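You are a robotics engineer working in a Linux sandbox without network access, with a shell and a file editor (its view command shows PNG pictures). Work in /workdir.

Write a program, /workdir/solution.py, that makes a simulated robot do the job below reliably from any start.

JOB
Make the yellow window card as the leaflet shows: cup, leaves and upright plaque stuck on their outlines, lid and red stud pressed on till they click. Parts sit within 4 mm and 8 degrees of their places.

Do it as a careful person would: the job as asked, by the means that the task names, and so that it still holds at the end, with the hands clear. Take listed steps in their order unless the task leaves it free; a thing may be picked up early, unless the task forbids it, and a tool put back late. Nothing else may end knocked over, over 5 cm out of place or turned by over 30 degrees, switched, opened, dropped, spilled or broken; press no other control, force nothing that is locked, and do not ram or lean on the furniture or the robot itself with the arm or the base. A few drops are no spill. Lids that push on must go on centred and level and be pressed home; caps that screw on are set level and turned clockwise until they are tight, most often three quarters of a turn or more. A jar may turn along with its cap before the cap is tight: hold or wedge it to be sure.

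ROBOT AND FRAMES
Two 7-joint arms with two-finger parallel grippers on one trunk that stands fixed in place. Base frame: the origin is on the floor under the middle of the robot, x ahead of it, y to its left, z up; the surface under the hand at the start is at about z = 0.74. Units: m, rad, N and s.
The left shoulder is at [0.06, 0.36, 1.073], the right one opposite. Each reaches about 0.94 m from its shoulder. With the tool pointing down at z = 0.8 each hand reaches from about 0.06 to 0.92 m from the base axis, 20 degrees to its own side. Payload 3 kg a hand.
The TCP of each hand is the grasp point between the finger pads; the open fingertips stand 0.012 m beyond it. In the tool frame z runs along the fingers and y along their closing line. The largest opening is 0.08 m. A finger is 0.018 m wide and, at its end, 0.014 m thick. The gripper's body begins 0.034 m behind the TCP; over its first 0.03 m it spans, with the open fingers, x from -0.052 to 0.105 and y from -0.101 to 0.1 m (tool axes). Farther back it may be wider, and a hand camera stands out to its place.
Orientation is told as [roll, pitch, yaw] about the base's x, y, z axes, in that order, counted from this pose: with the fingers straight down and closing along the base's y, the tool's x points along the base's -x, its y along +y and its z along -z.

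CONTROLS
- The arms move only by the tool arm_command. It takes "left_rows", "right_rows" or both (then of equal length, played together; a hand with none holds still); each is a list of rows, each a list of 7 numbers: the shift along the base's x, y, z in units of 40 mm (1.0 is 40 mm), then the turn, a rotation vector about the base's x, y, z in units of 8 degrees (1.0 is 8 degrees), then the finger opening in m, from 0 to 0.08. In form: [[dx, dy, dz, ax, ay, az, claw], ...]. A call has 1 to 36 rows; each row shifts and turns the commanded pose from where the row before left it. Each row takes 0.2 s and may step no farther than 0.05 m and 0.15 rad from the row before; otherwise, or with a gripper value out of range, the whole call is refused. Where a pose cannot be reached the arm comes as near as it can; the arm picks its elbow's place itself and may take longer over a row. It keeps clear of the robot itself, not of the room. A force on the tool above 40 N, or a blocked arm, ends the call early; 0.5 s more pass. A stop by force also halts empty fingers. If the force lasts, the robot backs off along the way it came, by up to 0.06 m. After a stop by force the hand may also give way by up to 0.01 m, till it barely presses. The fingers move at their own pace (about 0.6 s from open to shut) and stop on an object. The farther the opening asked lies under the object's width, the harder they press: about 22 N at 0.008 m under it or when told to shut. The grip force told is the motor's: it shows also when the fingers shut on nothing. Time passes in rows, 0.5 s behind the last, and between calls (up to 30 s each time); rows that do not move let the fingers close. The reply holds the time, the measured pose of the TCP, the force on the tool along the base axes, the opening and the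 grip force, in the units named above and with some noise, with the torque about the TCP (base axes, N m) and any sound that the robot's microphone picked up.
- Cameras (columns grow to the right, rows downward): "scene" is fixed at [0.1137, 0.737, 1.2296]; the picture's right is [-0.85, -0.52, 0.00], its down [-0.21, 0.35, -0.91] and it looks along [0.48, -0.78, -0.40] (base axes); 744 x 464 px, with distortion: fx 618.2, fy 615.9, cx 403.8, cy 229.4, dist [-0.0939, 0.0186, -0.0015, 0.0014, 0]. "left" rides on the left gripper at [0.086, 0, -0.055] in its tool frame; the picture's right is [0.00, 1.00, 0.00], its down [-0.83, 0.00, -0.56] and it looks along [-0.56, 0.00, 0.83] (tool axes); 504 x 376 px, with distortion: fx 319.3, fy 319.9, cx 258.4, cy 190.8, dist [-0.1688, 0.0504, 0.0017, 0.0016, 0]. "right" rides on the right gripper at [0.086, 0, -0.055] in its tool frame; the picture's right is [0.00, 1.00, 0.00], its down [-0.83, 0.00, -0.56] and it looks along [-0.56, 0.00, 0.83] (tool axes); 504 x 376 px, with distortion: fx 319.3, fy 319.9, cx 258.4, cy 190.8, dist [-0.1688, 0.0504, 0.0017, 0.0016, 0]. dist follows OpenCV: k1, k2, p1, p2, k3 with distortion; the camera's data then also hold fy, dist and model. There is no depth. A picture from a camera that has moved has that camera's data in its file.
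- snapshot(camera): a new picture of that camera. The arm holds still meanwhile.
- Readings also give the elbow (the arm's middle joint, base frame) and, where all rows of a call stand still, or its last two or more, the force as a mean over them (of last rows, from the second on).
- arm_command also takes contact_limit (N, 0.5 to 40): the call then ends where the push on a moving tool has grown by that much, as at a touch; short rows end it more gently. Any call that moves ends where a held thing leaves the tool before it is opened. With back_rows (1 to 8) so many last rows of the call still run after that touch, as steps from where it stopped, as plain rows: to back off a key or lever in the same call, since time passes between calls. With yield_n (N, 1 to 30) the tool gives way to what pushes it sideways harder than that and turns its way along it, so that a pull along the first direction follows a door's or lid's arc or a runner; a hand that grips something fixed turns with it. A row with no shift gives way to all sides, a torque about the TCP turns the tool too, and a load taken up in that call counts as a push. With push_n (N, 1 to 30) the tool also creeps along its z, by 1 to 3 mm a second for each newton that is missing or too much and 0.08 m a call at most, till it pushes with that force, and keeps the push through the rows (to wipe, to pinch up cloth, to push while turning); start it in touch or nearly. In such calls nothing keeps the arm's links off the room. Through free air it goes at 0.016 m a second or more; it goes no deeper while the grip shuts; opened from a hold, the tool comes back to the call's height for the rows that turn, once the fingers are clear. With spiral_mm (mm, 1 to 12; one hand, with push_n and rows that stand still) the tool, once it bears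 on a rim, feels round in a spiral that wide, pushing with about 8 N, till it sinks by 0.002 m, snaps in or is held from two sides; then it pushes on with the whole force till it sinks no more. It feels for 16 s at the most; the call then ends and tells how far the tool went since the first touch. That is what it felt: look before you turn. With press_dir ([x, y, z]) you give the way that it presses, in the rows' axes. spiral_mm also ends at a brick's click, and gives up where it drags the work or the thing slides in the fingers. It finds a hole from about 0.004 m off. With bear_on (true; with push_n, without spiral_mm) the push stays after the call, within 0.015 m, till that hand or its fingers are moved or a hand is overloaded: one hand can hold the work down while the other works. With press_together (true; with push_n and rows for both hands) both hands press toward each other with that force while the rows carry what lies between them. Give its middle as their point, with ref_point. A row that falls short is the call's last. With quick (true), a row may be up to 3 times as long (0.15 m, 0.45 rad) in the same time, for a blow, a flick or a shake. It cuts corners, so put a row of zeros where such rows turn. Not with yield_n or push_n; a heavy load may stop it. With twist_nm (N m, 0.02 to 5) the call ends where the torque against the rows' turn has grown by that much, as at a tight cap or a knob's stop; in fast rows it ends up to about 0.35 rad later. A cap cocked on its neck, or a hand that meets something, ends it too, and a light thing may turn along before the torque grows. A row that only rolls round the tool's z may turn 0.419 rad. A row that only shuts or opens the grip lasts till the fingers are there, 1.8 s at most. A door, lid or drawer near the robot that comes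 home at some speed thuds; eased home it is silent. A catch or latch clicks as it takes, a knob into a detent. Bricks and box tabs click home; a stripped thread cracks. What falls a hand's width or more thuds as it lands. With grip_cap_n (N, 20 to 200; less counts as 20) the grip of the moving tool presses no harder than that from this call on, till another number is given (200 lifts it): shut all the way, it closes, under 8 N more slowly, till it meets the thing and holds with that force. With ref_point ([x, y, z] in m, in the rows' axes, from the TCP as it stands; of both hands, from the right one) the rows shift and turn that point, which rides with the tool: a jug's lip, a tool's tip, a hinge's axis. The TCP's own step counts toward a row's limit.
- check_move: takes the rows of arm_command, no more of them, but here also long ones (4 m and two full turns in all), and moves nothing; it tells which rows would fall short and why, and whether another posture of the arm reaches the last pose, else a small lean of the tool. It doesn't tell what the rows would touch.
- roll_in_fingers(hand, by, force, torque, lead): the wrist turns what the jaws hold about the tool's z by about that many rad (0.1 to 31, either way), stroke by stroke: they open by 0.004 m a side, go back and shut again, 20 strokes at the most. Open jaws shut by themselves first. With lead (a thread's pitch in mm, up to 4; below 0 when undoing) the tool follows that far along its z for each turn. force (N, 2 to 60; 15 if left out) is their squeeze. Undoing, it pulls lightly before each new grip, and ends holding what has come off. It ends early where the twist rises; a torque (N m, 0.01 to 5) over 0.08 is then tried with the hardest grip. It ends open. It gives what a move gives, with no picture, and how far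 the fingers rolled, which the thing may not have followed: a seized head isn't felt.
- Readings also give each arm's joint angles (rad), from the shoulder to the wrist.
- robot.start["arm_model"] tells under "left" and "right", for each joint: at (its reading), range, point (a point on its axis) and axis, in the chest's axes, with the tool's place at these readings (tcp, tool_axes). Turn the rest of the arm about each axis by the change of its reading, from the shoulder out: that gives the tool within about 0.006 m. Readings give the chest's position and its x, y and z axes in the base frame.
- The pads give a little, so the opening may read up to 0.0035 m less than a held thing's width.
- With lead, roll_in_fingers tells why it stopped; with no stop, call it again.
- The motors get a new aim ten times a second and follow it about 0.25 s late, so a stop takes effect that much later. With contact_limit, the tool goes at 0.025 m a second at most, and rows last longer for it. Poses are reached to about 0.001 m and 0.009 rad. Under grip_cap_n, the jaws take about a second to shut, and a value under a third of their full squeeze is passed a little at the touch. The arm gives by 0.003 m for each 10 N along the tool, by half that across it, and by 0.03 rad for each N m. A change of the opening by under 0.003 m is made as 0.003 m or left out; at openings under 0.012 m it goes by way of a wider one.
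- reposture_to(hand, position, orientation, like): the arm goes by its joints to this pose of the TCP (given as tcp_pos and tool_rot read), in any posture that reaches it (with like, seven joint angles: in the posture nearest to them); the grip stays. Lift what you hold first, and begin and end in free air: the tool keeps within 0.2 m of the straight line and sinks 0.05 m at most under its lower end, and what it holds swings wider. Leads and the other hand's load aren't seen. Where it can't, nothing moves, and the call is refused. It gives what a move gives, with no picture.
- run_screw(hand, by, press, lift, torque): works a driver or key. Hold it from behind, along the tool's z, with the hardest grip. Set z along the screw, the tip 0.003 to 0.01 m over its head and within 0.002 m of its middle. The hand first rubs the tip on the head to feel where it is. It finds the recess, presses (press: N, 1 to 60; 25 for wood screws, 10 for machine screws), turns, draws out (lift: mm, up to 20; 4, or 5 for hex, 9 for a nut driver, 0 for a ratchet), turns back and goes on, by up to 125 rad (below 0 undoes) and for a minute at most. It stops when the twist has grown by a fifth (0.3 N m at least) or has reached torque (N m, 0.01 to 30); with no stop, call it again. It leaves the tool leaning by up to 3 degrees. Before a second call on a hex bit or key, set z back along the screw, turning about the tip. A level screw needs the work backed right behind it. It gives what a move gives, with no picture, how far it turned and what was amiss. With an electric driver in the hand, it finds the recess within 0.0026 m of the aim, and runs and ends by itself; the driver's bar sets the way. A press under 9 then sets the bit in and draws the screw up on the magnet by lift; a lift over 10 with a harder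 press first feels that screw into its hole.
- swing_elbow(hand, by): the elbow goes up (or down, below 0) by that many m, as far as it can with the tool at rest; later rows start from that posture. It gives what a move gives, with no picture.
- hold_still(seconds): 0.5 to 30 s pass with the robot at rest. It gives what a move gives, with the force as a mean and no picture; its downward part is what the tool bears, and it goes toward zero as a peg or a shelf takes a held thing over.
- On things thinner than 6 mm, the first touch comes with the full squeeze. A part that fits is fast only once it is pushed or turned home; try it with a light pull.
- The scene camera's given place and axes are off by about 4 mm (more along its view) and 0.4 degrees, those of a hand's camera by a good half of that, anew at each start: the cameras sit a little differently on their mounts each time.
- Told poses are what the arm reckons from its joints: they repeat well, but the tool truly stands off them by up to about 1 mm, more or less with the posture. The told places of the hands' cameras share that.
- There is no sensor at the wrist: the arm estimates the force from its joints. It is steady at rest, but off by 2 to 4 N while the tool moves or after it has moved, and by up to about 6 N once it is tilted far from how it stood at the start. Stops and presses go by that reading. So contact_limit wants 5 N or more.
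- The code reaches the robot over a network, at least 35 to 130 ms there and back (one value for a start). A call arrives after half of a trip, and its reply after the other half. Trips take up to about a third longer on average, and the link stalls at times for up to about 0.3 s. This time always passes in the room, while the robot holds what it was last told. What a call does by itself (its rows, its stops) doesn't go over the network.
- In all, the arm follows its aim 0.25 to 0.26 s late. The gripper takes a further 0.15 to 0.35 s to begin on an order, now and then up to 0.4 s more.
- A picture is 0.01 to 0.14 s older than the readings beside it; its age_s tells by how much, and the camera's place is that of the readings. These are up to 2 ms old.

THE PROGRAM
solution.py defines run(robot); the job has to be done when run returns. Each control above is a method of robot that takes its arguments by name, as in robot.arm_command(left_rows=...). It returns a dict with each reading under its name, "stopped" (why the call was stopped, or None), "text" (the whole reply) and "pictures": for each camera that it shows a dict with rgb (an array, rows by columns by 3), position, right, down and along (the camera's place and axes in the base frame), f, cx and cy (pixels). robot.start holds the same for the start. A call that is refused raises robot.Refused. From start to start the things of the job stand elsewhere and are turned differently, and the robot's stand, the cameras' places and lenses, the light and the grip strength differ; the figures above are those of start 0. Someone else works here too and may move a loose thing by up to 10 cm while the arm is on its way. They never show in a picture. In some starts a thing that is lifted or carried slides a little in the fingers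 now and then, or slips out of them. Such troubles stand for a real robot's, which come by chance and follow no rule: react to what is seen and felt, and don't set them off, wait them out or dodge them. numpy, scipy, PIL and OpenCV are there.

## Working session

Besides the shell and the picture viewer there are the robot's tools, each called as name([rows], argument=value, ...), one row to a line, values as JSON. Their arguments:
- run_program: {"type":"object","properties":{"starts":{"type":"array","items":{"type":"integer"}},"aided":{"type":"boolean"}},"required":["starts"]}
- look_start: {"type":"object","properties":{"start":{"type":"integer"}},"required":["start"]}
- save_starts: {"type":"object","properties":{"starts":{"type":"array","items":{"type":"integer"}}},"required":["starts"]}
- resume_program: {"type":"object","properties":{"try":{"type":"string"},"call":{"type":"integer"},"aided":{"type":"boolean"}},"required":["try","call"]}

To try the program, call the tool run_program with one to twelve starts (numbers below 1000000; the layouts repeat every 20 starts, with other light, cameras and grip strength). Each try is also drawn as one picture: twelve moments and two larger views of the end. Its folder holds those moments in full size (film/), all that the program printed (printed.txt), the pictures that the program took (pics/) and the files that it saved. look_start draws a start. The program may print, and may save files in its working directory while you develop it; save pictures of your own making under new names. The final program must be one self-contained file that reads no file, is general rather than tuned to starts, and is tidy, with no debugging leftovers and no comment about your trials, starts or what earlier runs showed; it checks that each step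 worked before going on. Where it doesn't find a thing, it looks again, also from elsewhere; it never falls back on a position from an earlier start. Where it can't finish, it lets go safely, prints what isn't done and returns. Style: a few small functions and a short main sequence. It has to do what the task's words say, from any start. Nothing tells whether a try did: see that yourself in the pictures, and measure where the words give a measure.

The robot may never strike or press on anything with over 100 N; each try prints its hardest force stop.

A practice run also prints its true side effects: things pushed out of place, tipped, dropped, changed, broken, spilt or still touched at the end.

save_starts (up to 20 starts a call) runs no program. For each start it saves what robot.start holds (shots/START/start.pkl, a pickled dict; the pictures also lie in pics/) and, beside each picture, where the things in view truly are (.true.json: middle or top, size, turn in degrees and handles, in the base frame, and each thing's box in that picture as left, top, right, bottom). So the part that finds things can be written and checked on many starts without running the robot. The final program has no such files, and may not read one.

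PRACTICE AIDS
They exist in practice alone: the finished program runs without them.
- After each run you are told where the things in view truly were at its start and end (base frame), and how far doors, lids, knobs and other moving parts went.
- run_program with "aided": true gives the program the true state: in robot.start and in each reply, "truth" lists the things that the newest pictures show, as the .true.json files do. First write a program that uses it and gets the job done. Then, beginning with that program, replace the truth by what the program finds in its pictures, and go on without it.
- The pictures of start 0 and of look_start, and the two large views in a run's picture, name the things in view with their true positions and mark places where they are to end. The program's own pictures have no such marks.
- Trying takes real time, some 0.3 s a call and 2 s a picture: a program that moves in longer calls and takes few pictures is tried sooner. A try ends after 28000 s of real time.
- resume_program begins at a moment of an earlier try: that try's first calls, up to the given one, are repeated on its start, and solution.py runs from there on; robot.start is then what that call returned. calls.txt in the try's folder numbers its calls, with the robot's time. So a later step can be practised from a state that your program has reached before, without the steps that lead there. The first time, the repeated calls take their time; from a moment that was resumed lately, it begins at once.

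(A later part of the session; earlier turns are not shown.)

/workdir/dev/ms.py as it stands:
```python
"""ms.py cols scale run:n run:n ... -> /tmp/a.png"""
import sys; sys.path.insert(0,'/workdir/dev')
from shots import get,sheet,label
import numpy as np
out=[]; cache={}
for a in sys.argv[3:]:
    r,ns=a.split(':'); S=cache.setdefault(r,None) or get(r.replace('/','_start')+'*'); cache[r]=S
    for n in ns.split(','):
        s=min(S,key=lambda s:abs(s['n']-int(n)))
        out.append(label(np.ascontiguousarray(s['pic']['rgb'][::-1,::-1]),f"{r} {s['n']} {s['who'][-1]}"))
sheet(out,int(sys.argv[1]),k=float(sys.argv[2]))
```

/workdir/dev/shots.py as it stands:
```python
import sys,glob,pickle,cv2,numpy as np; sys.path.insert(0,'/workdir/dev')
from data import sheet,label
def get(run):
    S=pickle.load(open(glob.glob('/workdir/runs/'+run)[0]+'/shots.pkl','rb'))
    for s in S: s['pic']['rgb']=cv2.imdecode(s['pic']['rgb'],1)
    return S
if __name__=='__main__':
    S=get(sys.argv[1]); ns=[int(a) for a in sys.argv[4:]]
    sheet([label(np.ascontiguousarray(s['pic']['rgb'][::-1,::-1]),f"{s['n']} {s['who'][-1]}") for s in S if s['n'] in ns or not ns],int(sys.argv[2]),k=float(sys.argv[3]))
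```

```bash
cd /workdir; cat dev/p1.py; cat dev/lg.sh; cat dev/debug.py
```

```text
"""Makes the yellow window card: cup, beads, lid, fold, stud, leaves and plaque.

Poses are 4 x 4 matrices in metres. A thing's origin is the middle of its foot and it is
gripped along its y. A hand's origin is its TCP, with x away from its camera and z up the
fingers. The card's origin lies under the middle of its back panel, with x away from the
hinge and y toward the window.
"""
import re
from collections import namedtuple
from contextlib import suppress
from functools import partial
from itertools import chain, combinations, product

import cv2
import numpy as np
from scipy.spatial.transform import Rotation

TABLE, BOARD = 0.740, 0.750
HOVER, CARRY, CLOSE = 0.075, 0.04, 0.03
TRIES = 6


class Unfinished(Exception):
    """A step cannot be done."""


# ---------------------------------------------------------------- poses

def pose(x=0.0, y=0.0, z=0.0, yaw=0.0, lean=0.0, roll=0.0):
    """Angles in degrees; a positive lean points the fingers away from the camera."""
    out = np.eye(4)
    out[:3, :3] = Rotation.from_euler('xyz', [roll, -lean, yaw], degrees=True).as_matrix()
    out[:3, 3] = x, y, z
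    return out


def angles(of):
    roll, pitch, yaw = Rotation.from_matrix(of[:3, :3]).as_euler('xyz', degrees=True)
    return np.array([yaw, -pitch, roll])


def wrap(angle, middle=0.0, period=360.0):
    return (angle - middle + period / 2) % period - period / 2 + middle


def carry(by, points):
    return points @ by[:3, :3].T + by[:3, 3]


def within(frame, thing):
    return np.linalg.inv(frame) @ thing


def raised(thing, height):
    return pose(z=height) @ thing


def gap(a, b):
    return np.linalg.norm(a[:2, 3] - b[:2, 3])


def nearest(things, to, limit=np.inf):
    return min((t for t in things if gap(t, to) < limit), key=lambda t: gap(t, to), default=None)


# ---------------------------------------------------------------- what the parts look like

def edges(corners, wall=0.0, step=3.0):
    """Short edges along (x, y, z) corners in mm, the inside to their left, over a wall."""
    corners = np.array(corners, float)
    points = [np.linspace(a, b, int(np.linalg.norm(b - a) / step) + 1, endpoint=False)
              for a, b in zip(corners, corners[1:])]
    points = np.vstack(points + [corners[-1]])
    points = np.c_[points, np.full(len(points), wall)] / 1000
    return np.stack([points[:-1], points[1:]], 1)


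def circle(radius, z, wall=0.0, count=40):
    turn = np.linspace(0, 2 * np.pi, count + 1)
    return edges(np.c_[radius * np.cos(turn), radius * np.sin(turn), z + 0 * turn], wall, np.inf)


def oblong(x, y, z, wall=0.0):
    return edges([(x, y, z), (-x, y, z), (-x, -y, z), (x, -y, z), (x, y, z)], wall)


def leaf_outline():
    side = [(13.7 * t, 6.5 * (1 - t * t), 5.4) for t in np.linspace(1, -1, 17)]
    return edges(side + [(-x, -y, z) for x, y, z in side[1:]])


def open_card_outline():
    back = edges([(-50, -75, 1.3), (50, -75, 1.3), (50, 75, 1.3), (-50, 75, 1.3)], 1.3, 4)
    cover = np.vstack([edges([(0, 75, 0), (-100, 75, 0), (-100, -75, 0), (0, -75, 0)], 1.3, 12),
                       circle(33, 0, count=24)[:, ::-1] + [-0.05, 0.03, 0, 0]])
    cover[..., :3] = carry(pose(-0.05, 0, 0.0013, lean=-12), cover[..., :3])
    return np.vstack([back, cover])


def shut_card_outline():
    flower = np.vstack([circle(33, 2.6), circle(42, 2.6)[:, ::-1]])
    return np.vstack([oblong(50, 75, 2.6, 2.6), flower + [0, 0.03, 0, 0]])


def pads_outline():
    pad = edges([(9, 40.2, -0.3), (9, 40.3, 6.2), (9, 48.5, 6.4), (-9, 48.2, 6.8),
                 (-9, 49.5, 6.6), (-9, 49.3, -8.6), (-9, 38.5, -8.4)], step=2)
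    return np.vstack([pad, pad[:, ::-1] * [1, -1, 1, 1]])


# Hue, its spread, and the least and most saturation.
COLOURS = {'pink': (-30, 22, 0.25, 1), 'gold': (37, 13, 0.42, 1), 'red': (-3, 13, 0.42, 1),
           'green': (135, 45, 0.15, 1), 'yellow': (66, 20, 0.25, 0.75), 'wood': (35, 14, 0.21, 0.45),
           'white': (0, 180, 0, 0.22), 'any': (0, 180, 0, 1)}

# Across the outline the tone falls by the contrast at least; period is the turn that looks alike.
Look = namedtuple('Look', 'outline colour tone contrast share radius height period')
LOOKS = {
    'card': Look(open_card_outline(), 'yellow', 'yellow', 0.06, 0.4, 0.09, 0.008, 360),
    'shut card': Look(shut_card_outline(), 'yellow', 'yellow', 0.06, 0.55, 0.09, 0.003, 360),
    'cup': Look(np.vstack([circle(23.7, 16.5, 16.5), circle(20.9, 16.5)[:, ::-1]]),
                'white', 'white', 0.025, 0.6, 0.024, 0.016, 0),
    'lid': Look(circle(25, 9.8), 'pink', 'green', 0.025, 0.65, 0.028, 0.010, 0),
    'bead': Look(circle(7.75, 8.2, 6.2), 'gold', 'warm', 0.05, 0.35, 0.008, 0.008, 0),
    'stud': Look(circle(8.1, 8.3, 7.8), 'red', 'warm', 0.05, 0.35, 0.009, 0.008, 0),
    'leaf': Look(leaf_outline(), 'green', 'green', 0.07, 0.5, 0.014, 0.013, 180),
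    'plaque': Look(oblong(8, 27.9, 5), 'white', 'white', 0.03, 0.6, 0.029, 0.013, 180),
}
PADS = Look(pads_outline(), 'any', 'dark', 0.06, 0.5, 0, 0, 0)


# ---------------------------------------------------------------- seeing

class View:
    """A hand camera's picture, its place corrected by the camera's mounting error."""

    def __init__(self, picture, mount=np.eye(4)):
        told = pose(*picture['position'])
        told[:3, :3] = np.array([picture['right'], picture['down'], picture['along']]).T
        self.picture, self.pose = picture, told @ mount
        self.eye = self.pose[:3, 3]
        rgb = cv2.GaussianBlur(picture['rgb'].astype(np.float32), (0, 0), 0.6) + 2
        r, g, b = cv2.split(rgb / cv2.GaussianBlur(rgb.sum(2), (0, 0), 12)[..., None])
        self.tone = {'warm': r - b, 'green': g - r, 'yellow': 2 * g - r - b, 'wood': np.minimum(r - g, g - b),
                     'white': np.minimum(np.minimum(r, g), b), 'dark': -rgb.max(2) / 255}
        hue, sat, _ = cv2.split(cv2.cvtColor(rgb / 255, cv2.COLOR_RGB2HSV))
        self.colour = {name: np.float32((abs(wrap(hue - mid)) <= spread) & (low <= sat) & (sat <= high))
                       for name, (mid, spread, low, high) in COLOURS.items()}
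        rows, columns = np.indices(hue.shape)
        self.colour['white'][(rows > 0.72 * len(hue)) & (abs(columns - picture['cx']) > 0.33 * picture['f'])] = 0

    def pixels(self, points):
        lens = self.picture
        seen = (points - self.eye) @ self.pose[:3, :3]
        x, y = np.moveaxis(np.clip(seen[..., :2] / np.maximum(seen[..., 2:], 1e-3), -2, 2), -1, 0)
        k1, k2, p1, p2, k3 = lens['dist']
        rr = x * x + y * y
        gain = 1 + rr * (k1 + rr * (k2 + rr * k3))
        x, y = x * gain + 2 * p1 * x * y + p2 * (rr + 2 * x * x), y * gain + 2 * p2 * x * y + p1 * (rr + 2 * y * y)
        return np.stack([lens['cx'] + lens['f'] * x, lens['cy'] + lens['fy'] * y], -1)

    def shows(self, thing):
        """Whether the thing's place lies well inside the picture, clear of the fingers."""
        column, row = self.pixels(thing[:3, 3]) / self.picture['rgb'].shape[1::-1]
        return 0.1 < column < 0.9 and 0.12 < row < 0.64


def sample(image, pixels):
    return cv2.remap(image, np.float32(pixels), None, cv2.INTER_LINEAR, borderValue=np.nan)


def plane(x, y, z, cell):
    """A level grid of points over the ranges x and y."""
    xs, ys = np.mgrid[x[0]:x[1]:cell, y[0]:y[1]:cell]
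    return np.dstack([xs, ys, z + 0 * xs])


def edges_near(view, look, thing, reach):
    """The outline's points, the picture's edges within reach (pixels) of them and their normals."""
    ends, wall = look.outline[..., :3].copy(), look.outline[:, 0, 3]
    eye = within(thing, view.pose)[:3, 3]
    ends[..., 2] -= (wall * (np.cross(eye - ends[:, 0], ends[:, 1] - ends[:, 0])[:, 2] > 0))[:, None]
    drawn = view.pixels(carry(thing, ends))
    normal = (drawn[:, 1] - drawn[:, 0])[:, ::-1] * [-1, 1]
    normal /= np.linalg.norm(normal, axis=1, keepdims=True) + 1e-9
    steps = np.arange(-reach, reach + 0.01, 0.125)
    across = drawn.mean(1)[:, None] + steps[:, None] * normal[:, None]
    side = 1.25 * normal[:, None]
    tone = view.tone[look.tone]
    fall = np.nan_to_num(sample(tone, across - side) - sample(tone, across + side)) / look.contrast
    fall *= sample(cv2.dilate(view.colour[look.colour], np.ones((7, 7))), across) > 0.5
    best = (np.minimum(fall, 3) + 0.1 * fall - 0.5 * abs(steps) / reach).argmax(1)
    fall *= abs(steps - steps[best, None]) < 2
    peak = np.maximum(fall - 0.8 * fall.max(1, keepdims=True), 0) + 1e-9
    found = drawn.mean(1) + (peak @ steps / peak.sum(1))[:, None] * normal
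    return ends.mean(1), found, normal, fall.max(1) > 1


def fit(views, look, guess, spread, reach=0.005):
    """Lays the outline on the pictures' edges. Gives the pose and the least share of edges that agree.

    spread is how far the guess may be off: mm along its x, y, z, then yaw, lean, roll in degrees.
    """
    def moved(by):
        return guess @ pose(*by[:3] / 1000, *by[3:])

    def miss(by):
        drawn = [view.pixels(carry(moved(by), part)) for view, part in zip(views, points)]
        return ((drawn - found) * normal).sum(2).ravel()

    change, prior = np.zeros(6), np.array(spread, float) ** -2
    reach *= views[-1].picture['f'] / np.linalg.norm(guess[:3, 3] - views[-1].eye)
    for span in np.maximum([reach, reach * 0.7, reach * 0.4, reach * 0.2, 0], 3):
        points, found, normal, strong = map(np.array, zip(*(edges_near(v, look, moved(change), span) for v in views)))
        slope = np.array([miss(change + small) - miss(change) for small in 0.01 * np.eye(6)]) * 100
        for slack in span / np.array([1, 2, 3, 5]):
            error = miss(change)
            weighted = slope * strong.ravel() / (1 + (error / slack) ** 2) ** 2 / (2 * slack) ** 2
            change -= np.linalg.solve(weighted @ slope.T + np.diag(prior), weighted @ error + prior * change)
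    return moved(change), (strong & (abs(miss(change)) < 1.3).reshape(strong.shape)).mean(1).min()


def guesses(view, look, board):
    """Rough poses, on or beside the board, where the picture falls off in tone along the outline."""
    cell = 0.007 if look.period == 360 else 0.002
    grid = plane(board[0] + [-0.1, 0.1], board[1] + [-0.12, 0.12], BOARD + look.height, cell)
    pixels = view.pixels(grid)
    tone = sample(view.tone[look.tone], pixels)
    own, pink, wood = (np.nan_to_num(sample(view.colour[c], pixels)) for c in (look.colour, 'pink', 'wood'))
    ground = cv2.GaussianBlur(pink + wood, (0, 0), (0.007 + look.radius) / cell) > 0.55
    ground |= over(board, grid, 0.01)
    core = 2 * round(0.35 * look.radius / cell) + 1
    cells = np.flatnonzero(ground & ((cv2.blur(own, (core, core)) > 0.45) | (look.colour == 'pink')))
    ends = look.outline[..., :3]
    outward = np.cross(ends[:, 1] - ends[:, 0], [0, 0, 1])
    outward *= cell / np.linalg.norm(outward, axis=1, keepdims=True)
    yaws = np.arange(0, max(look.period, 1), 5 if look.period == 360 else 10)
    scores = np.zeros((len(yaws), len(cells)))
    for score, yaw in zip(scores, yaws):
        inner, outer = (np.rint(carry(pose(yaw=yaw), ends.mean(1) + way * outward) / cell).astype(int)
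                        @ [grid.shape[1], 1, 0] for way in (-1, 1))
        fall = tone.take(cells[:, None] + inner, mode='clip') - tone.take(cells[:, None] + outer, mode='clip')
        score += np.fmin(np.fmax(fall / look.contrast / 1.5, 0), 1).mean(1)
    places, best = grid.reshape(-1, 3)[cells, :2], scores.max(0, initial=0)
    for _ in range(6):
        if best.max(initial=0) < 0.45:
            break
        at = best.argmax()
        yield pose(*places[at], BOARD + 0.008 * (look.period == 180), yaws[scores[:, at].argmax()])
        best[np.linalg.norm(places - places[at], axis=1) < 1.4 * look.radius] = 0


def at_level(view, thing, level):
    """The pose slid along the line of sight to a height."""
    ray = thing[:3, 3] - view.eye
    return pose(*ray * (level - thing[2, 3]) / ray[2]) @ thing


def settle(view, kind, thing, level):
    """The thing measured anew, knowing the level at which it rests, and how well it is seen."""
    look = LOOKS[kind]
    return fit([view], look, at_level(view, thing, level), (5, 5, 0.5, 10 if look.period else 0.1, 0.5, 0.5))


def pinpoint(views, kind, thing):
    """The thing's pose, height and tilt included, if pictures from two heights agree on it."""
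    look, tilt = LOOKS[kind], 0.1 if kind in ('bead', 'stud') else 6
    fits = [fit(views, look, at_level(views[0], thing, thing[2, 3] + rise), (5, 5, 8, look.period / 18 + 0.1, tilt, tilt))
            for rise in (0, -0.01, 0.01)]
    return next(iter(distinct(fits, look)), None)


def over(board, points, margin=0.0):
    return (abs(points[..., :2] - board.mean(1)) < np.ptp(board, axis=1) / 2 + margin).all(-1)


def measure(view, kind, guess, board):
    """The pose of a resting thing near the guess, and how well it is seen."""
    look = LOOKS[kind]
    if look.period == 360:
        return fit([view], look, guess, (10, 10, 1, 5, 0.5, 0.5), 0.012)
    if kind in ('cup', 'lid'):
        tilts = [pose(), pose(lean=15), pose(lean=-15), pose(roll=15), pose(roll=-15)]
        fits = [fit([view], look, guess @ tilt, (8, 8, 6, 0.1, 8, 8)) for tilt in tilts]
        return max(fits, key=lambda f: f[1] + 3 * f[0][2, 2])
    thing, share = fit([view], look, guess, (8, 8, 6, 10 if look.period else 0.1, 0.1, 0.1))
    if kind == 'plaque':
        thing = max(thing, thing @ pose(yaw=180), key=lambda t: lettering(view, t))
        share *= lettering(view, thing) > 0.4
    if look.period:
        return thing, share
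    on_board, on_table = (settle(view, kind, thing, level) for level in (BOARD, TABLE))
    likely = 0.15 * over(board, on_board[0][:3, 3]) - 0.15 * (not over(board, on_table[0][:3, 3], 0.004))
    return on_board if on_board[1] + likely >= on_table[1] else on_table


def distinct(fits, look):
    """The well seen things among the fits, each one once, the best seen first."""
    things = []
    for thing, share in sorted(fits, key=lambda f: -f[1]):
        resting = TABLE - 0.01 < thing[2, 3] < BOARD + 0.025
        if share > look.share and resting and nearest(things, thing, max(look.radius, 0.012)) is None:
            things.append(thing)
    return things


def matches(view, kind, board, known=()):
    """Fits of the thing's outline all over the picture and at the known places."""
    rough = *guesses(view, LOOKS[kind], board), *filter(view.shows, known)
    turns = (0, 180) if kind == 'shut card' else (0,)
    return [measure(view, kind, guess @ pose(yaw=yaw), board) for yaw, guess in product(turns, rough)]


def find(views, kind, board, known=()):
    """The things of this kind that the pictures show."""
    return distinct(chain(*(matches(view, kind, board, known) for view in views)), LOOKS[kind])


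def beads_on(view, floor):
    """Where beads lie, in the frame of the cup's floor: up to three discs, apart, that cover the most gold."""
    grid = plane((-0.024, 0.0241), (-0.024, 0.0241), 0.0065, 0.001)
    radius = np.linalg.norm(grid[..., :2], axis=2)
    gold = np.float32((sample(view.tone['warm'], view.pixels(carry(floor, grid))) > 0.08) & (radius < 0.023))
    disc = np.float32(cv2.getStructuringElement(cv2.MORPH_ELLIPSE, (15, 15)))
    gain = (cv2.filter2D(gold, -1, disc / disc.sum()) - 0.6)[::2, ::2] * (radius[::2, ::2] < 0.017)
    spots, gain = np.vstack([grid[::2, ::2][gain > 0], np.eye(3)]), np.r_[gain[gain > 0], 0, 0, 0]
    apart = np.linalg.norm(spots[:, None] - spots, axis=2) > 0.0145
    total = (gain[:, None, None] + gain[:, None] + gain) * (apart[:, :, None] & apart[:, None] & apart)
    return [pose(*spots[at, :2]) for at in np.unravel_index(total.argmax(), total.shape) if gain[at] > 0]


def bare_wood(view, length, board, cup):
    """Poses (y along them) and widths of the wooden shapes of that length; red blurs into yellow alike."""
    grid = plane(*board + [0.003, -0.003], BOARD + 0.007, 0.001)
    pixels = view.pixels(grid)
    pink, red, yellow = (cv2.dilate(sample(view.colour[c], pixels), np.ones((7, 7))) > 0.5
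                         for c in ('pink', 'red', 'yellow'))
    wood = (sample(view.tone['wood'], pixels) > 0.025) & ~((pink | red) & yellow)
    wood &= np.linalg.norm(grid[..., :2] - cup[:2, 3], axis=2) > 0.036
    count, labels = cv2.connectedComponents(cv2.morphologyEx(np.uint8(wood), cv2.MORPH_OPEN, np.ones((3, 3))))
    for points in (grid[labels == label] for label in range(1, count)):
        x, y, _ = np.linalg.eigh(np.cov(points.T))[1][:, 1]
        turn = pose(yaw=np.degrees(np.arctan2(y, x)))
        width, long, _ = np.ptp(carry(turn.T, points), axis=0)
        if abs(long - length + 0.002) < 0.007 and width < 0.025 and len(points) > 2500 * length:
            yield pose(*points.mean(0)[:2], BOARD) @ turn, width


def find_board(views):
    """The x and y ranges of the pink board."""
    grid = plane((0.25, 1.05), (-0.65, 0.65), BOARD, 0.002)
    pink = np.any([sample(view.colour['pink'], view.pixels(grid)) > 0.5 for view in views], 0)
    pink = cv2.morphologyEx(np.uint8(pink), cv2.MORPH_OPEN, np.ones((15, 15)))
    if pink.sum() < 10000:
        raise Unfinished('the board is not in sight')
    return np.percentile(grid[pink > 0, :2], [0.3, 99.7], axis=0).T


def lettering(view, plaque):
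    """How well the plaque reads FOR YOU with the top of the letters toward its x."""
    letters = cv2.putText(np.zeros((60, 300), np.uint8), 'FOR YOU', (5, 50), cv2.FONT_HERSHEY_SIMPLEX, 1.8, 255, 7)
    x, y, width, height = cv2.boundingRect(letters)
    letters = np.pad(cv2.resize(np.float32(letters[y:y + height, x:x + width]), (170, 26)), 8)
    grid = plane((-0.0051, 0.0053), (-0.0231, 0.0233), 0.005, 0.00025)[::-1, ::-1]
    ink = -np.nan_to_num(sample(view.tone['white'], view.pixels(carry(plaque, grid))))
    return cv2.matchTemplate(ink, cv2.GaussianBlur(letters, (0, 0), 2), cv2.TM_CCOEFF_NORMED).max()


def mounting_error(picture, hand):
    """The camera's true pose in its told one, from where the open hand's pads show."""
    view = View(picture)
    fits = [fit([view], PADS, hand @ pose(*shift), (3, 3, 3, 0.25, 0.25, 0.25))
            for shift in product((0, -0.005, 0.005), repeat=3)]
    pads, share = max(fits, key=lambda f: f[1])
    return within(view.pose, hand @ within(pads, view.pose)) if share > PADS.share else np.eye(4)
#!/bin/bash
# lg.sh RUN from to : compact log between call numbers
awk -v a=${2:-0} -v b=${3:-9999} '$1>=a && $1<=b' /workdir/runs/$1*/log.txt | grep -v "grip_cap\|snap [lr] .*bring\|snap [lr] .*inspect" | sed -e 's/stopped in row \([0-9]*\) ([a-z]* hand): the force.*chang[a-z]*/STOP\1/' -e "s/{'contact_limit': \([0-9]*\)}/c\1/" -e 's/ tilt0//g' -e 's/-0\.0/0/g; s/\b0\.0\b/0/g' | cut -c1-${4:-170}


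# ======== dev only ========
import pickle, sys, traceback, os
np.set_printoptions(precision=1,suppress=True,linewidth=200)
LOG=open('log.txt','w'); SHOTS=[]; G={'truth':[], 'n':0}
def log(*a): print(*a,file=LOG,flush=True)
def fmt(p): return f'{np.round(p[:3,3]*1000,1).tolist()}{np.round(angles(p),1).tolist()}'.replace(', ',' ')
def tkind(x):
    n=x['name']
    if 'leaflet' in n or 'cover' in n: return n.split()[-1]
    return {'yellow window card':'card','shaker cup':'cup','gold shaker bead':'bead','stick-on leaf':'leaf','stick-on plaque':'plaque','shaker lid':'lid','red press stud':'stud'}.get(n,n)
def true(kind,p):
    c=[x for x in G['truth'] if tkind(x)==kind.split()[-1]]
    if not c: return 'T?'
    x=min(c,key=lambda x:np.linalg.norm(np.array(x['centre'])-p[:3,3]))
    e=(carry(p,np.array([0,0,x['size'][2]/2]))-x['centre'])*1000
    return f"Terr{np.round(e,1).tolist()} yaw{x['yaw']} tilt{x['tilt']}".replace(', ',' ')
class Spy:
    def __init__(s,r): s.r=r; s.start=r.start; s.Refused=r.Refused
    def __getattr__(s,n):
        def f(**k):
            d=getattr(s.r,n)(**k); G['n']+=1
            if n=='snapshot':
                G['truth']=d.get('truth') or []; h=G['bench'].left if k['camera']=='left' else G['bench'].right
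                p=dict(d['pictures'][k['camera']]); p['rgb']=cv2.imencode('.png',p['rgb'])[1]
                who=[fr.name for fr in traceback.extract_stack() if fr.name not in('f','w','look','<lambda>','run','<module>','<listcomp>')][-2:]
                SHOTS.append(dict(n=G['n'],who=who,side=h.side,pic=p,truth=G['truth'],pose=h.pose,kind=h.kind,held=h.held,mount=h.mount,card=G['bench'].card,board=G['bench'].board,card_kind=G['bench'].card_kind))
                log(G['n'],'  snap',h.side[0],'/'.join(who))
            elif n in('swing_elbow','reposture_to'): log(G['n'],'repost',k['hand'],d[k['hand']+'_joint angles'],d[k['hand']+'_elbow'],d['stopped'])
            elif n=='arm_command':
                G['truth']=d.get('truth') or G['truth']
                side='left' if 'left_rows' in k else 'right'; o={a:b for a,b in k.items() if 'rows' not in a and a!='press_dir'}
                if d['stopped'] and 'force on the tool changed' not in d['stopped']: log(G['n'],'STOPTEXT',d['stopped'],d[side+'_tcp_pos'],d[side+'_joint angles'],d[side+'_elbow'])
                G['reply']=d
                if o or d['stopped'] or d.get('heard'):
                    log(G['n'],'   ',side[0],o,'z',d[side+'_tcp_pos'][2],'w',d[side+'_width'],'F',d[side+'_wrist_force'],(d['stopped'] or '')[:60],d.get('heard') or '')
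            for sd in 'left','right':
                j=d.get(sd+'_joint angles')
                if j and n=='arm_command' and (abs(j[0])>1.3 or (sd=='right' and d['right_elbow'][1]<-.44)) and G.get('flip'+sd,-99)<G['n']-20: G['flip'+sd]=G['n']; log(G['n'],'FLIP',sd,j,d[sd+'_elbow'],d[sd+'_tcp_pos'])
            if 'right_elbow' in d: G['ey']=min(G.get('ey',0),d['right_elbow'][1])
            return d
        return f
def spy(cls,name,after):
    g=getattr(cls,name) if cls else globals()[name]
    def w(*a,**k):
        r=g(*a,**k); m=after(r,*a,**k)
        if m: log(G['n'],name,m)
        return r
    setattr(cls,name,w) if cls else globals().__setitem__(name,w)
_fit=fit
def fit(*a,**k):
    r=_fit(*a,**k); G['share']=round(float(r[1]),2); G['last']=(G.get('last',[])+[G['share']])[-3:]; return r
spy(Bench,'__init__',lambda r,b,robot:G.__setitem__('bench',b))
spy(Bench,'survey',lambda r,b,*a:str({k:len(v) for k,v in b.things.items()})+(' card '+fmt(b.card) if b.card is not None else ''))
spy(Bench,'track_card',lambda r,b,v:f"{r} {G['share']} {fmt(b.card)} {true('card',b.card)}")
spy(Bench,'find_card',lambda r,b,h:f"{fmt(b.card)} {true('card',b.card)}")
spy(Bench,'check_hold',lambda r,b,h,v:f"{r} {h.kind} {G['last']} {fmt(h.held)} {true(h.kind,h.pose@h.held) if r else ''}")
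spy(Bench,'inspect',lambda r,b,h,k,p:k+f" {G['share']} "+' '.join(fmt(t)+true(k,b.card@p@t) for t in r))
spy(Bench,'grasp',lambda r,b,h,k,t,g,v:f"{r} {h.side} {k} {fmt(t)} grip {angles(g.pose)} {'SPARE' if g.spare else ''}")
spy(None,'pinpoint',lambda r,v,k,t:'None' if r is None else fmt(r)+true(k,r))
spy(None,'is_shut',lambda r,b:str(r))
spy(Bench,'set_aside',lambda r,b,h,s:fmt(s))
spy(Bench,'travel',lambda r,b,h,g:np.linalg.norm((h.pose-g)[:3,3])>.002 and f"off {(h.pose-g)[:3,3]*1000} at {fmt(g)}")
_travel=Bench.travel; RNG=np.random.default_rng(); G['drops']={}
def travel(b,h,g):
    caller=[fr.name for fr in traceback.extract_stack()][-2]
    key=(G.get('step'),h.kind)
    if caller=='bring' and h.kind in DROP and G['drops'].get(key,0)<DROP[h.kind] and (gap(g,h.pose)>.02):
        G['drops'][key]=G['drops'].get(key,0)+1
        f=RNG.choice([0.02,RNG.uniform(),RNG.uniform(0,.5),RNG.uniform(.7,1),1]) if STOP!='lid' else 1-RNG.uniform(0,.02)/gap(g,h.pose); k=h.kind
        at=pose(*(h.pose[:3,3]*(1-f)+g[:3,3]*f),*(h.attitude(h.pose)*(1-f)+h.attitude(g)*f)); at[2,3]=max(at[2,3],BOARD+CARRY+.015)
        _travel(b,h,at); p=h.pose@h.held; h.set_fingers(min(h.width+.008,.08)); h.set_fingers(0); h.send(np.zeros((3,6)))
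        h.look(); c=[x for x in G['truth'] if tkind(x)==k]
        x=min(c,key=lambda x:np.linalg.norm(np.array(x['centre'][:2])-p[:2,3])) if c else None
        log(G['n'],'DROP',k,round(f,2),fmt(p),x and (x['centre'],x['yaw'],'tilt',x['tilt']))
    try: return _travel(b,h,g)
    except Unfinished:
        d=G['reply']; log(G['n'],'MISSED',fmt(g),'at',fmt(h.pose),'strain',h.strain(g),d[h.side+'_joint angles'],d['text'][:500].replace('\n',' ')); raise
Bench.travel=travel
_run=run
def run(robot):
    for n in list(STEPS):
        def w(b,n=n,f=STEPS[n]):
            log(G['n'],'=== step',n); G['step']=n
            if n==STOP: raise Unfinished('dev stop')
            f(b)
        STEPS[n]=w
    try: _run(Spy(robot))
    except Exception: traceback.print_exc(file=LOG); print(traceback.format_exc()[-400:])
    finally:
        log('END',[(tkind(x),x['centre'],x.get('yaw'),x.get('tilt')) for x in G['truth']])
        pickle.dump(SHOTS,open('shots.pkl','wb')); LOG.close()
def TL(k): return [(x['centre'],x['yaw'],x['tilt']) for x in G['truth'] if tkind(x)==k]
spy(Bench,'turn',lambda r,b,k,t,on_edge:f"{k} {fmt(t)} edge {on_edge} -> {TL(k)}")
spy(Bench,'hand_over',lambda r,b,h,w:f"{r.side} {r.kind} {r.width} min elbow y {G.pop('ey')}")
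spy(None,'level_beads',lambda r,b:f"{TL('bead')}")
def flip_test(b):
    b.survey()
    for k in ('leaf','plaque'):
        t=b.things[k][0]; b.forget(t,[k]); b.turn(k,t@pose(yaw=90*(k=='leaf')),on_edge=False)
        b.turn_up(k,b.survey())
        if k=='leaf': continue
        t=min(b.things[k],key=lambda t:t[2,3])@pose(yaw=90*(k=='leaf')); b.forget(t,[k])
        h,g=b.handiest(t,[gripping(BY_ENDS[k],y,24) for y in (0,180)]); h.opening=g.opening; b.travel(h,raised(t@g.pose,CLOSE))
        if h.take(k,t,g):
            h.held=pose(0,0,-.025,lean=52); b.set_aside(h,b.free_spot(t)); log(G['n'],'STOOD',TL(k))
        for _ in range(2): b.turn_up(k,b.survey())
    raise Unfinished('dev stop')
_run2=run
def run(robot):
    if STOP=='flip': STEPS['cup']=flip_test
    _run2(robot)
def creep_test(b):
    b.survey(); h=b.right
    for t,off in zip(b.things['leaf'],(3,12)):
        g=gripping(BY_ENDS['leaf'],0,0); t=t@pose(yaw=90); t=min(t,t@pose(yaw=180),key=lambda t:abs(angles(t)[0]-10))
        h.opening=g.opening; b.travel(h,raised(t@g.pose,CLOSE)); h.take('leaf',t@pose(yaw=off),g); W=[h.width]
        for i in range(8): h.send(np.zeros((10,6))); W.append(h.width)
        for i in range(4): h.move(h.pose@pose(.05*(-1)**(i+1))); W.append(h.width)
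        h.look(); print(off,W,TL('leaf')); h.kind='leaf'; b.set_aside(h,b.free_spot(t))
    raise Unfinished('dev stop')
_run3=run
def run(robot):
    if STOP=='creep': STEPS['cup']=creep_test
    _run3(robot)
_run4=run
def run(robot):
    if STOP.startswith('from:'):
        global mounting_error
        mounting_error=lambda side,_: np.array(STATE['mount'][side]); robot.start['pictures']={'left':'left','right':'right'}
        for n in list(STEPS)[:list(STEPS).index(STOP[5:])]: del STEPS[n]
        first=STEPS[STOP[5:]]
        def begin(b):
            b.board,b.card,b.card_kind=np.array(STATE['board']),np.array(STATE['card']),STATE['card_kind']
            b.rails=[(k,np.array(t)) for k,t in STATE['rails']]
            for h in b.hands: h.opening=h.width if h.width>.003 else 0
            b.survey(); first(b)
        STEPS[STOP[5:]]=begin
    _run4(robot)
```

```bash
cd /workdir; ls -d *087_start288* */087_start288* 2>/dev/null; d=$(ls -d */087_start288* | head -1); ls $d; wc -l $d/log.txt $d/calls.txt; grep -n "STEP\|==" $d/log.txt | head -30
```

```text
runs/087_start288
calls.txt
film
film.png
log.txt
pics
printed.txt
shots.pkl
solution.py
  159 runs/087_start288/log.txt
  223 runs/087_start288/calls.txt
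  382 total
1:0 === step cup
34:46 === step beads
86:109 === step lid
114:143 === step fold
```

```bash
cd /workdir; dev/lg.sh 087_start288 0 230 190
```

```text
0 === step cup
2 repost right [0.03, -0.644, 0, 2.869, 0, 0.913, 0.031] [064, -0.3639, 1.3749] None
5   snap l locate/survey
7   snap l locate/survey
9 repost left [0.031, -0.641, 002, 2.868, 002, 0.913, 0.03] [0631, 0.3641, 1.3761] None
11 repost right [0.04, 0.063, 0.019, 2.334, 002, 0.745, 0.061] [0.1619, -0.3541, 1.383] None
13   snap r locate/survey
15   snap r locate/survey
15 survey {'cup': 1, 'lid': 2, 'bead': 3, 'stud': 1, 'leaf': 2, 'plaque': 1} card [562.9 -43.7 750.5][166.7 0 -0.2]
17 repost right [0.026, -0.641, 0.005, 2.868, 0.005, 0.913, 0.03] [0631, -0.363, 1.3759] None
19 repost left [0.042, 0.065, 0.017, 2.332, 002, 0.747, 0.059] [0.162, 0.3541, 1.383] None
21   snap l fetch/pick
23   snap l pick/grasp
25     l c8 z 0.7663 w 0.066 F [-0.8, -0.4, 1.3]  
27 grasp True left cup [520.0 112.6 751.2][0.1 -0.4 -0.2] grip [ 0. -0.  0.] 
29 check_hold True cup [0.84, 0.86, 0.21] [0.3 0 -15.1][0 0.3 0.2] Terr[0.4 0.3 1.5] yaw-135.0 tilt1
29 track_card True 0.61 [562.6 -42.9 751.8][166.9 0.1 -0.4] Terr[0.6 0.1 1.8] yaw167.0
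31 check_hold True cup [0.81, 0.84, 0.42] [0 -0.3 -15.8][0 0.2 0.2] Terr[0.1 -0.6 1.5] yaw-134.0
31 track_card True 0.51 [562.4 -42.8 751.6][166.8 0.2 -0.2] Terr[0.4 0.1 1.6] yaw167.0
33     l c6 z 0.768 w 0.0468 F [-1.7, -0.7, 1.5] STOP9  
39 track_card True 0.33 [562.1 -42.9 751.9][166.8 0.5 -0.3] Terr[0.1 0 1.9] yaw167.0
39 inspect cup 0.96 [0.6 -0.7 -0.2][-166.8 0.2 -0.6]Terr[-0.2 -0.3 1.9] yaw-135.0
42     l c6 z 0.7804 w 0.0359 F [-0.6, -0.1, 0.4] STOP11 
43     l {'push_n': 10} z 0.7802 w 0.0359 F [-2.2, 1.1, 9.6]  
46 track_card True 0.86 [562.1 -42.7 751.9][166.7 0.5 -0.3] Terr[0.2 0.2 1.9] yaw167.0
46 inspect cup 0.95 [0.7 -0.8 -0.1][0 0 0.1]Terr[-0.2 0 1.0] yaw-135.0
46 === step beads
48   snap l put_bead/pick
50   snap l pick/grasp
52     l c8 z 0.7654 w 0.0317 F [-1.2, -0.5, 1.6]  
54 grasp True left bead [646.7 88.8 750.0][0 0 0] grip [ 0. -0.  0.] 
56 check_hold True bead [0.47, 0.6, 0.15] [0.7 -0.1 -16.1][0 -0.6 0.1] Terr[2.0 -0.5 -0.6] yaw55.0
56 track_card True 0.79 [562.2 -42.8 751.7][166.7 0.4 -0.3] Terr[0.2 0.1 1.7] yaw167.0
58 check_hold True bead [0.57, 0.68, 0.23] [1.0 0.3 -16.4][0 -0.8 0] Terr[2.8 -0.5 -1.1] yaw55.0
58 track_card True 0.63 [562.3 -42.6 751.8][166.7 0.3 -0.2] Terr[0.3 0.3 1.8] yaw167.0
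60     l c6 z 0.7802 w 0.0143 F [-1.0, -0.3, 2.9] STOP11 
67 track_card True 0.23 [563.7 -43.5 752.0][167.1 0.4 -0.2] Terr[-0.3 -0.5 2.0] yaw167.0
67 inspect bead 0.68 [-8.0 0 0][0 0 0]Terr[0.5 0.2 1.6] yaw55.0
69   snap l put_bead/pick
71   snap l pick/grasp
73     l c8 z 0.7665 w 0.0322 F [0, 0.8, 1.5]  
75 grasp True left bead [536.8 288.9 750.0][0 0 0] grip [ 0. -0.  0.] 
77 check_hold True bead [0.53, 0.55, 0.33] [-0.2 0.1 -16.5][0 0.2 0] Terr[1.4 0 -0.3] yaw137.0
77 track_card True 0.75 [563.8 -43.6 752.1][167.1 0.3 -0.2] Terr[-0.2 -0.6 2.1] yaw167.0
79 check_hold True bead [0.5, 0.57, 0.33] [-0.3 0 -16.7][0 0.9 0] Terr[1.1 -0.6 0.1] yaw137.0
79 track_card True 0.7 [564.0 -43.4 751.9][167.1 0.2 -0.1] Terr[0 -0.4 1.9] yaw167.0
81     l c6 z 0.7804 w 0.0143 F [0, -0.3, 1.6] STOP10 
88 track_card True 0.84 [562.1 -39.7 752.1][167.1 0.3 -0.1] Terr[0.1 -0.7 2.1] yaw167.0
88 inspect bead 0.65 [-10.0 0 0][0 0 0]Terr[1.8 0.6 1.8] yaw54.0 [6.0 -6.0 0][0 0 0]Terr[1.5 -2.0 1.9] yaw135.0
90   snap l put_bead/pick
92   snap l pick/grasp
94     l c8 z 0.7661 w 0.0325 F [-1.1, -0.5, 1.6]  
96 grasp True left bead [736.6 323.3 750.0][0 0 0] grip [ 0. -0.  0.] 
98 check_hold True bead [0.42, 0.57, 0.25] [0.8 0.1 -15.8][0 -0.5 0.1] Terr[1.6 -0.6 0.4] yaw-92.0
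98 track_card True 0.7 [562.1 -39.6 752.1][167.1 0.2 0] Terr[0.1 -0.6 2.1] yaw167.0
100 check_hold True bead [0.4, 0.5, 0.23] [0.6 0.2 -16.4][0 0 0.1] Terr[1.4 0.1 0.2] yaw-92.0
100 track_card True 0.62 [561.9 -39.4 752.1][167.0 0.2 0] Terr[-0.1 -0.4 2.1] yaw167.0
102     l c6 z 0.7802 w 0.0143 F [0.6, 0.1, 0.4] STOP10 
109 track_card True 0.86 [560.5 -42.0 751.9][167.0 0.3 0] Terr[-0.5 0 1.9] yaw167.0
109 inspect bead 0.9 [-12.0 0 0][0 0 0]Terr[2.1 -0.1 1.7] yaw53.0 [4.0 8.0 0][0 0 0]Terr[1.7 0.7 1.7] yaw-86.0 [8.0 -6.0 0][0 0 0]Terr[-0.1 -0.8 1.8] yaw135.0
109 === step lid
111   snap l close_cup/pick
113   snap l pick/grasp
115     l c8 z 0.7658 w 0.0718 F [0.1, -1.0, 0.3]  
117 grasp True left lid [614.6 335.9 751.0][0 0 0.1] grip [ 0. -0.  0.] 
119 check_hold True lid [0.82, 0.78, 0.23] [-0.1 -0.3 -14.3][0 -0.1 0] Terr[0.3 0 1.8] yaw-107.0
119 track_card True 0.19 [560.5 -42.3 751.9][167.0 0.5 -0.2] Terr[-0.5 -0.3 1.9] yaw167.0
121 check_hold True lid [0.97, 0.9, 0.12] [0 0.1 -14.1][0 -0.1 -0.1] Terr[0 -0.6 2.1] yaw-107.0 tilt1
121 track_card True 0.58 [560.4 -42.0 752.0][167.1 0.3 -0.1] Terr[-0.6 0 2.0] yaw167.0
123     l c6 z 0.7774 w 0.0546 F [-0.1, 1.0, 1.8] STOP8  
129 track_card True 0.46 [560.8 -42.1 751.9][167.0 0.5 -0.1] Terr[-0.2 -0.1 1.9] yaw167.0
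129 inspect lid 0.72 [-0.4 -0.4 0.2][0 -0.1 0]Terr[0.2 -0.4 1.3] yaw-107.0
132     l c6 z 0.7841 w 0 F [-0.2, -0.8, 1.5] STOP10 snap
133     l {'push_n': 25} z 0.7833 w 0 F [-4.0, 4.0, 25.1]  
136 track_card True 0.88 [561.0 -42.4 752.2][167.2 0.3 -0.1] Terr[0 -0.4 2.2] yaw167.0
136 inspect lid 1.0 [-0.2 -0.8 0.1][0 0 0]Terr[0.8 0 1.6] yaw-107.0
139     l c6 z 0.7841 w 0 F [0.2, 0.8, 1.6] STOP10 
140     l {'push_n': 10} z 0.7837 w 0 F [-0.7, 0.9, 10.0]  
143 track_card True 0.88 [561.8 -43.1 751.9][167.1 0.3 0] Terr[-0.2 -0.1 1.9] yaw167.0
143 inspect lid 1.0 [-0.2 -0.7 0.1][0 0 0]Terr[0.5 -0.7 1.3] yaw-107.0
143 === step fold
145 repost left [0.026, -0.641, 0.009, 2.866, 0.002, 0.915, 0.033] [063, 0.3618, 1.376] None
147 repost right [0.033, 0.063, 0.026, 2.335, 002, 0.745, 0.061] [0.1621, -0.3541, 1.3831] None
149   snap r shut_card/carry_card
149 track_card True 0.93 [561.5 -42.9 751.4][167.1 0.4 0.1] Terr[-0.5 0.1 1.4] yaw167.0
151     r c8 z 0.775 w 0.072 F [-0.8, 0, -0.2]  
156     r c6 z 0.7751 w 0.0549 F [-0.2, 0.9, 0.9] STOP9 
162 track_card False 0.16 [620.0 -30.3 750.0][-90.2 0 0.1] Terr[56.0 12.7 -10.0] yaw167.0 tilt11
163 travel off [ 1.8  0.8 -1. ] at [620.0 -30.3 950.0][0 -8.0 0]
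166 repost right [0.028, -0.642, 0.003, 2.868, 0.005, 0.913, 0.024] [063, -0.3629, 1.3761] None
168 repost left [0.037, 0.063, 0.023, 2.334, 003, 0.745, 0.063] [0.1621, 0.3538, 1.3829] None
170   snap l find_card/survey
172   snap l find_card/survey
174 repost left [0.021, -0.644, 0.01, 2.869, 0.005, 0.913, 0.024] [0639, 0.3619, 1.375] None
176 repost right [0.033, 0.063, 0.026, 2.335, 002, 0.742, 0.058] [0.1622, -0.3543, 1.383] None
178   snap r find_card/survey
180   snap r find_card/survey
180 survey {'cup': 1, 'lid': 1, 'bead': 3, 'stud': 1, 'leaf': 2, 'plaque': 1} card [660.4 -66.0 750.5][-13.0 -0.1 0.3]
184 repost right [0.028, -0.641, 0.003, 2.866, 0.007, 0.916, 0.026] [063, -0.3629, 1.3759] None
186 repost left [0.031, 0.061, 0.028, 2.335, 003, 0.744, 0.061] [0.1621, 0.3541, 1.3829] None
188   snap l find_card/survey
190   snap l find_card/survey
192 repost left [0.023, -0.642, 0.009, 2.869, 0.007, 0.915, 0.03] [0632, 0.362, 1.375] None
194 repost right [0.031, 0.061, 0.026, 2.335, 002, 0.742, 0.059] [0.162, -0.355, 1.3831] None
196   snap r find_card/survey
198   snap r find_card/survey
198 survey {'cup': 1, 'lid': 1, 'bead': 3, 'stud': 1, 'leaf': 2, 'plaque': 1} card [562.3 -43.8 750.1][166.9 0 0]
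202 repost right [0.038, -0.644, 01, 2.869, 003, 0.913, 0.031] [0639, -0.3658, 1.375] None
204 repost left [0.033, 0.061, 0.028, 2.335, 0, 0.745, 0.063] [0.1621, 0.354, 1.383] None
206   snap l find_card/survey
208   snap l find_card/survey
210 repost left [0.023, -0.639, 0.01, 2.866, 0.007, 0.918, 0.03] [062, 0.3619, 1.3759] None
212 repost right [0.049, 0.065, 0.009, 2.33, 0.003, 0.75, 0.052] [0.163, -0.3541, 1.3829] None
214   snap r find_card/survey
216   snap r find_card/survey
216 survey {'cup': 1, 'lid': 1, 'bead': 3, 'stud': 1, 'leaf': 2, 'plaque': 1} card [562.3 -43.8 750.1][166.9 0 0]
222 repost right [0.028, -0.644, 0.003, 2.869, 0.003, 0.911, 0.031] [064, -0.363, 1.3749] None
```

```bash
cd /workdir; python dev/ms.py 3 1.0 087/288:149,162,164,178,182,200; sed -n 149,165p runs/087_start288/calls.txt | cut -c1-260
```

```text
149 221.6 s snapshot
150 223.6 s arm_command
151 225.4 s arm_command
152 227.3 s arm_command
153 228.7 s arm_command
154 233.9 s arm_command
155 235.9 s arm_command
156 238.3 s arm_command
157 239.2 s arm_command
158 240.7 s arm_command
159 242.1 s arm_command
160 243.5 s arm_command
161 244.9 s arm_command
162 245.0 s snapshot
163 251.0 s arm_command
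164 251.1 s snapshot
165 254.2 s arm_command
```

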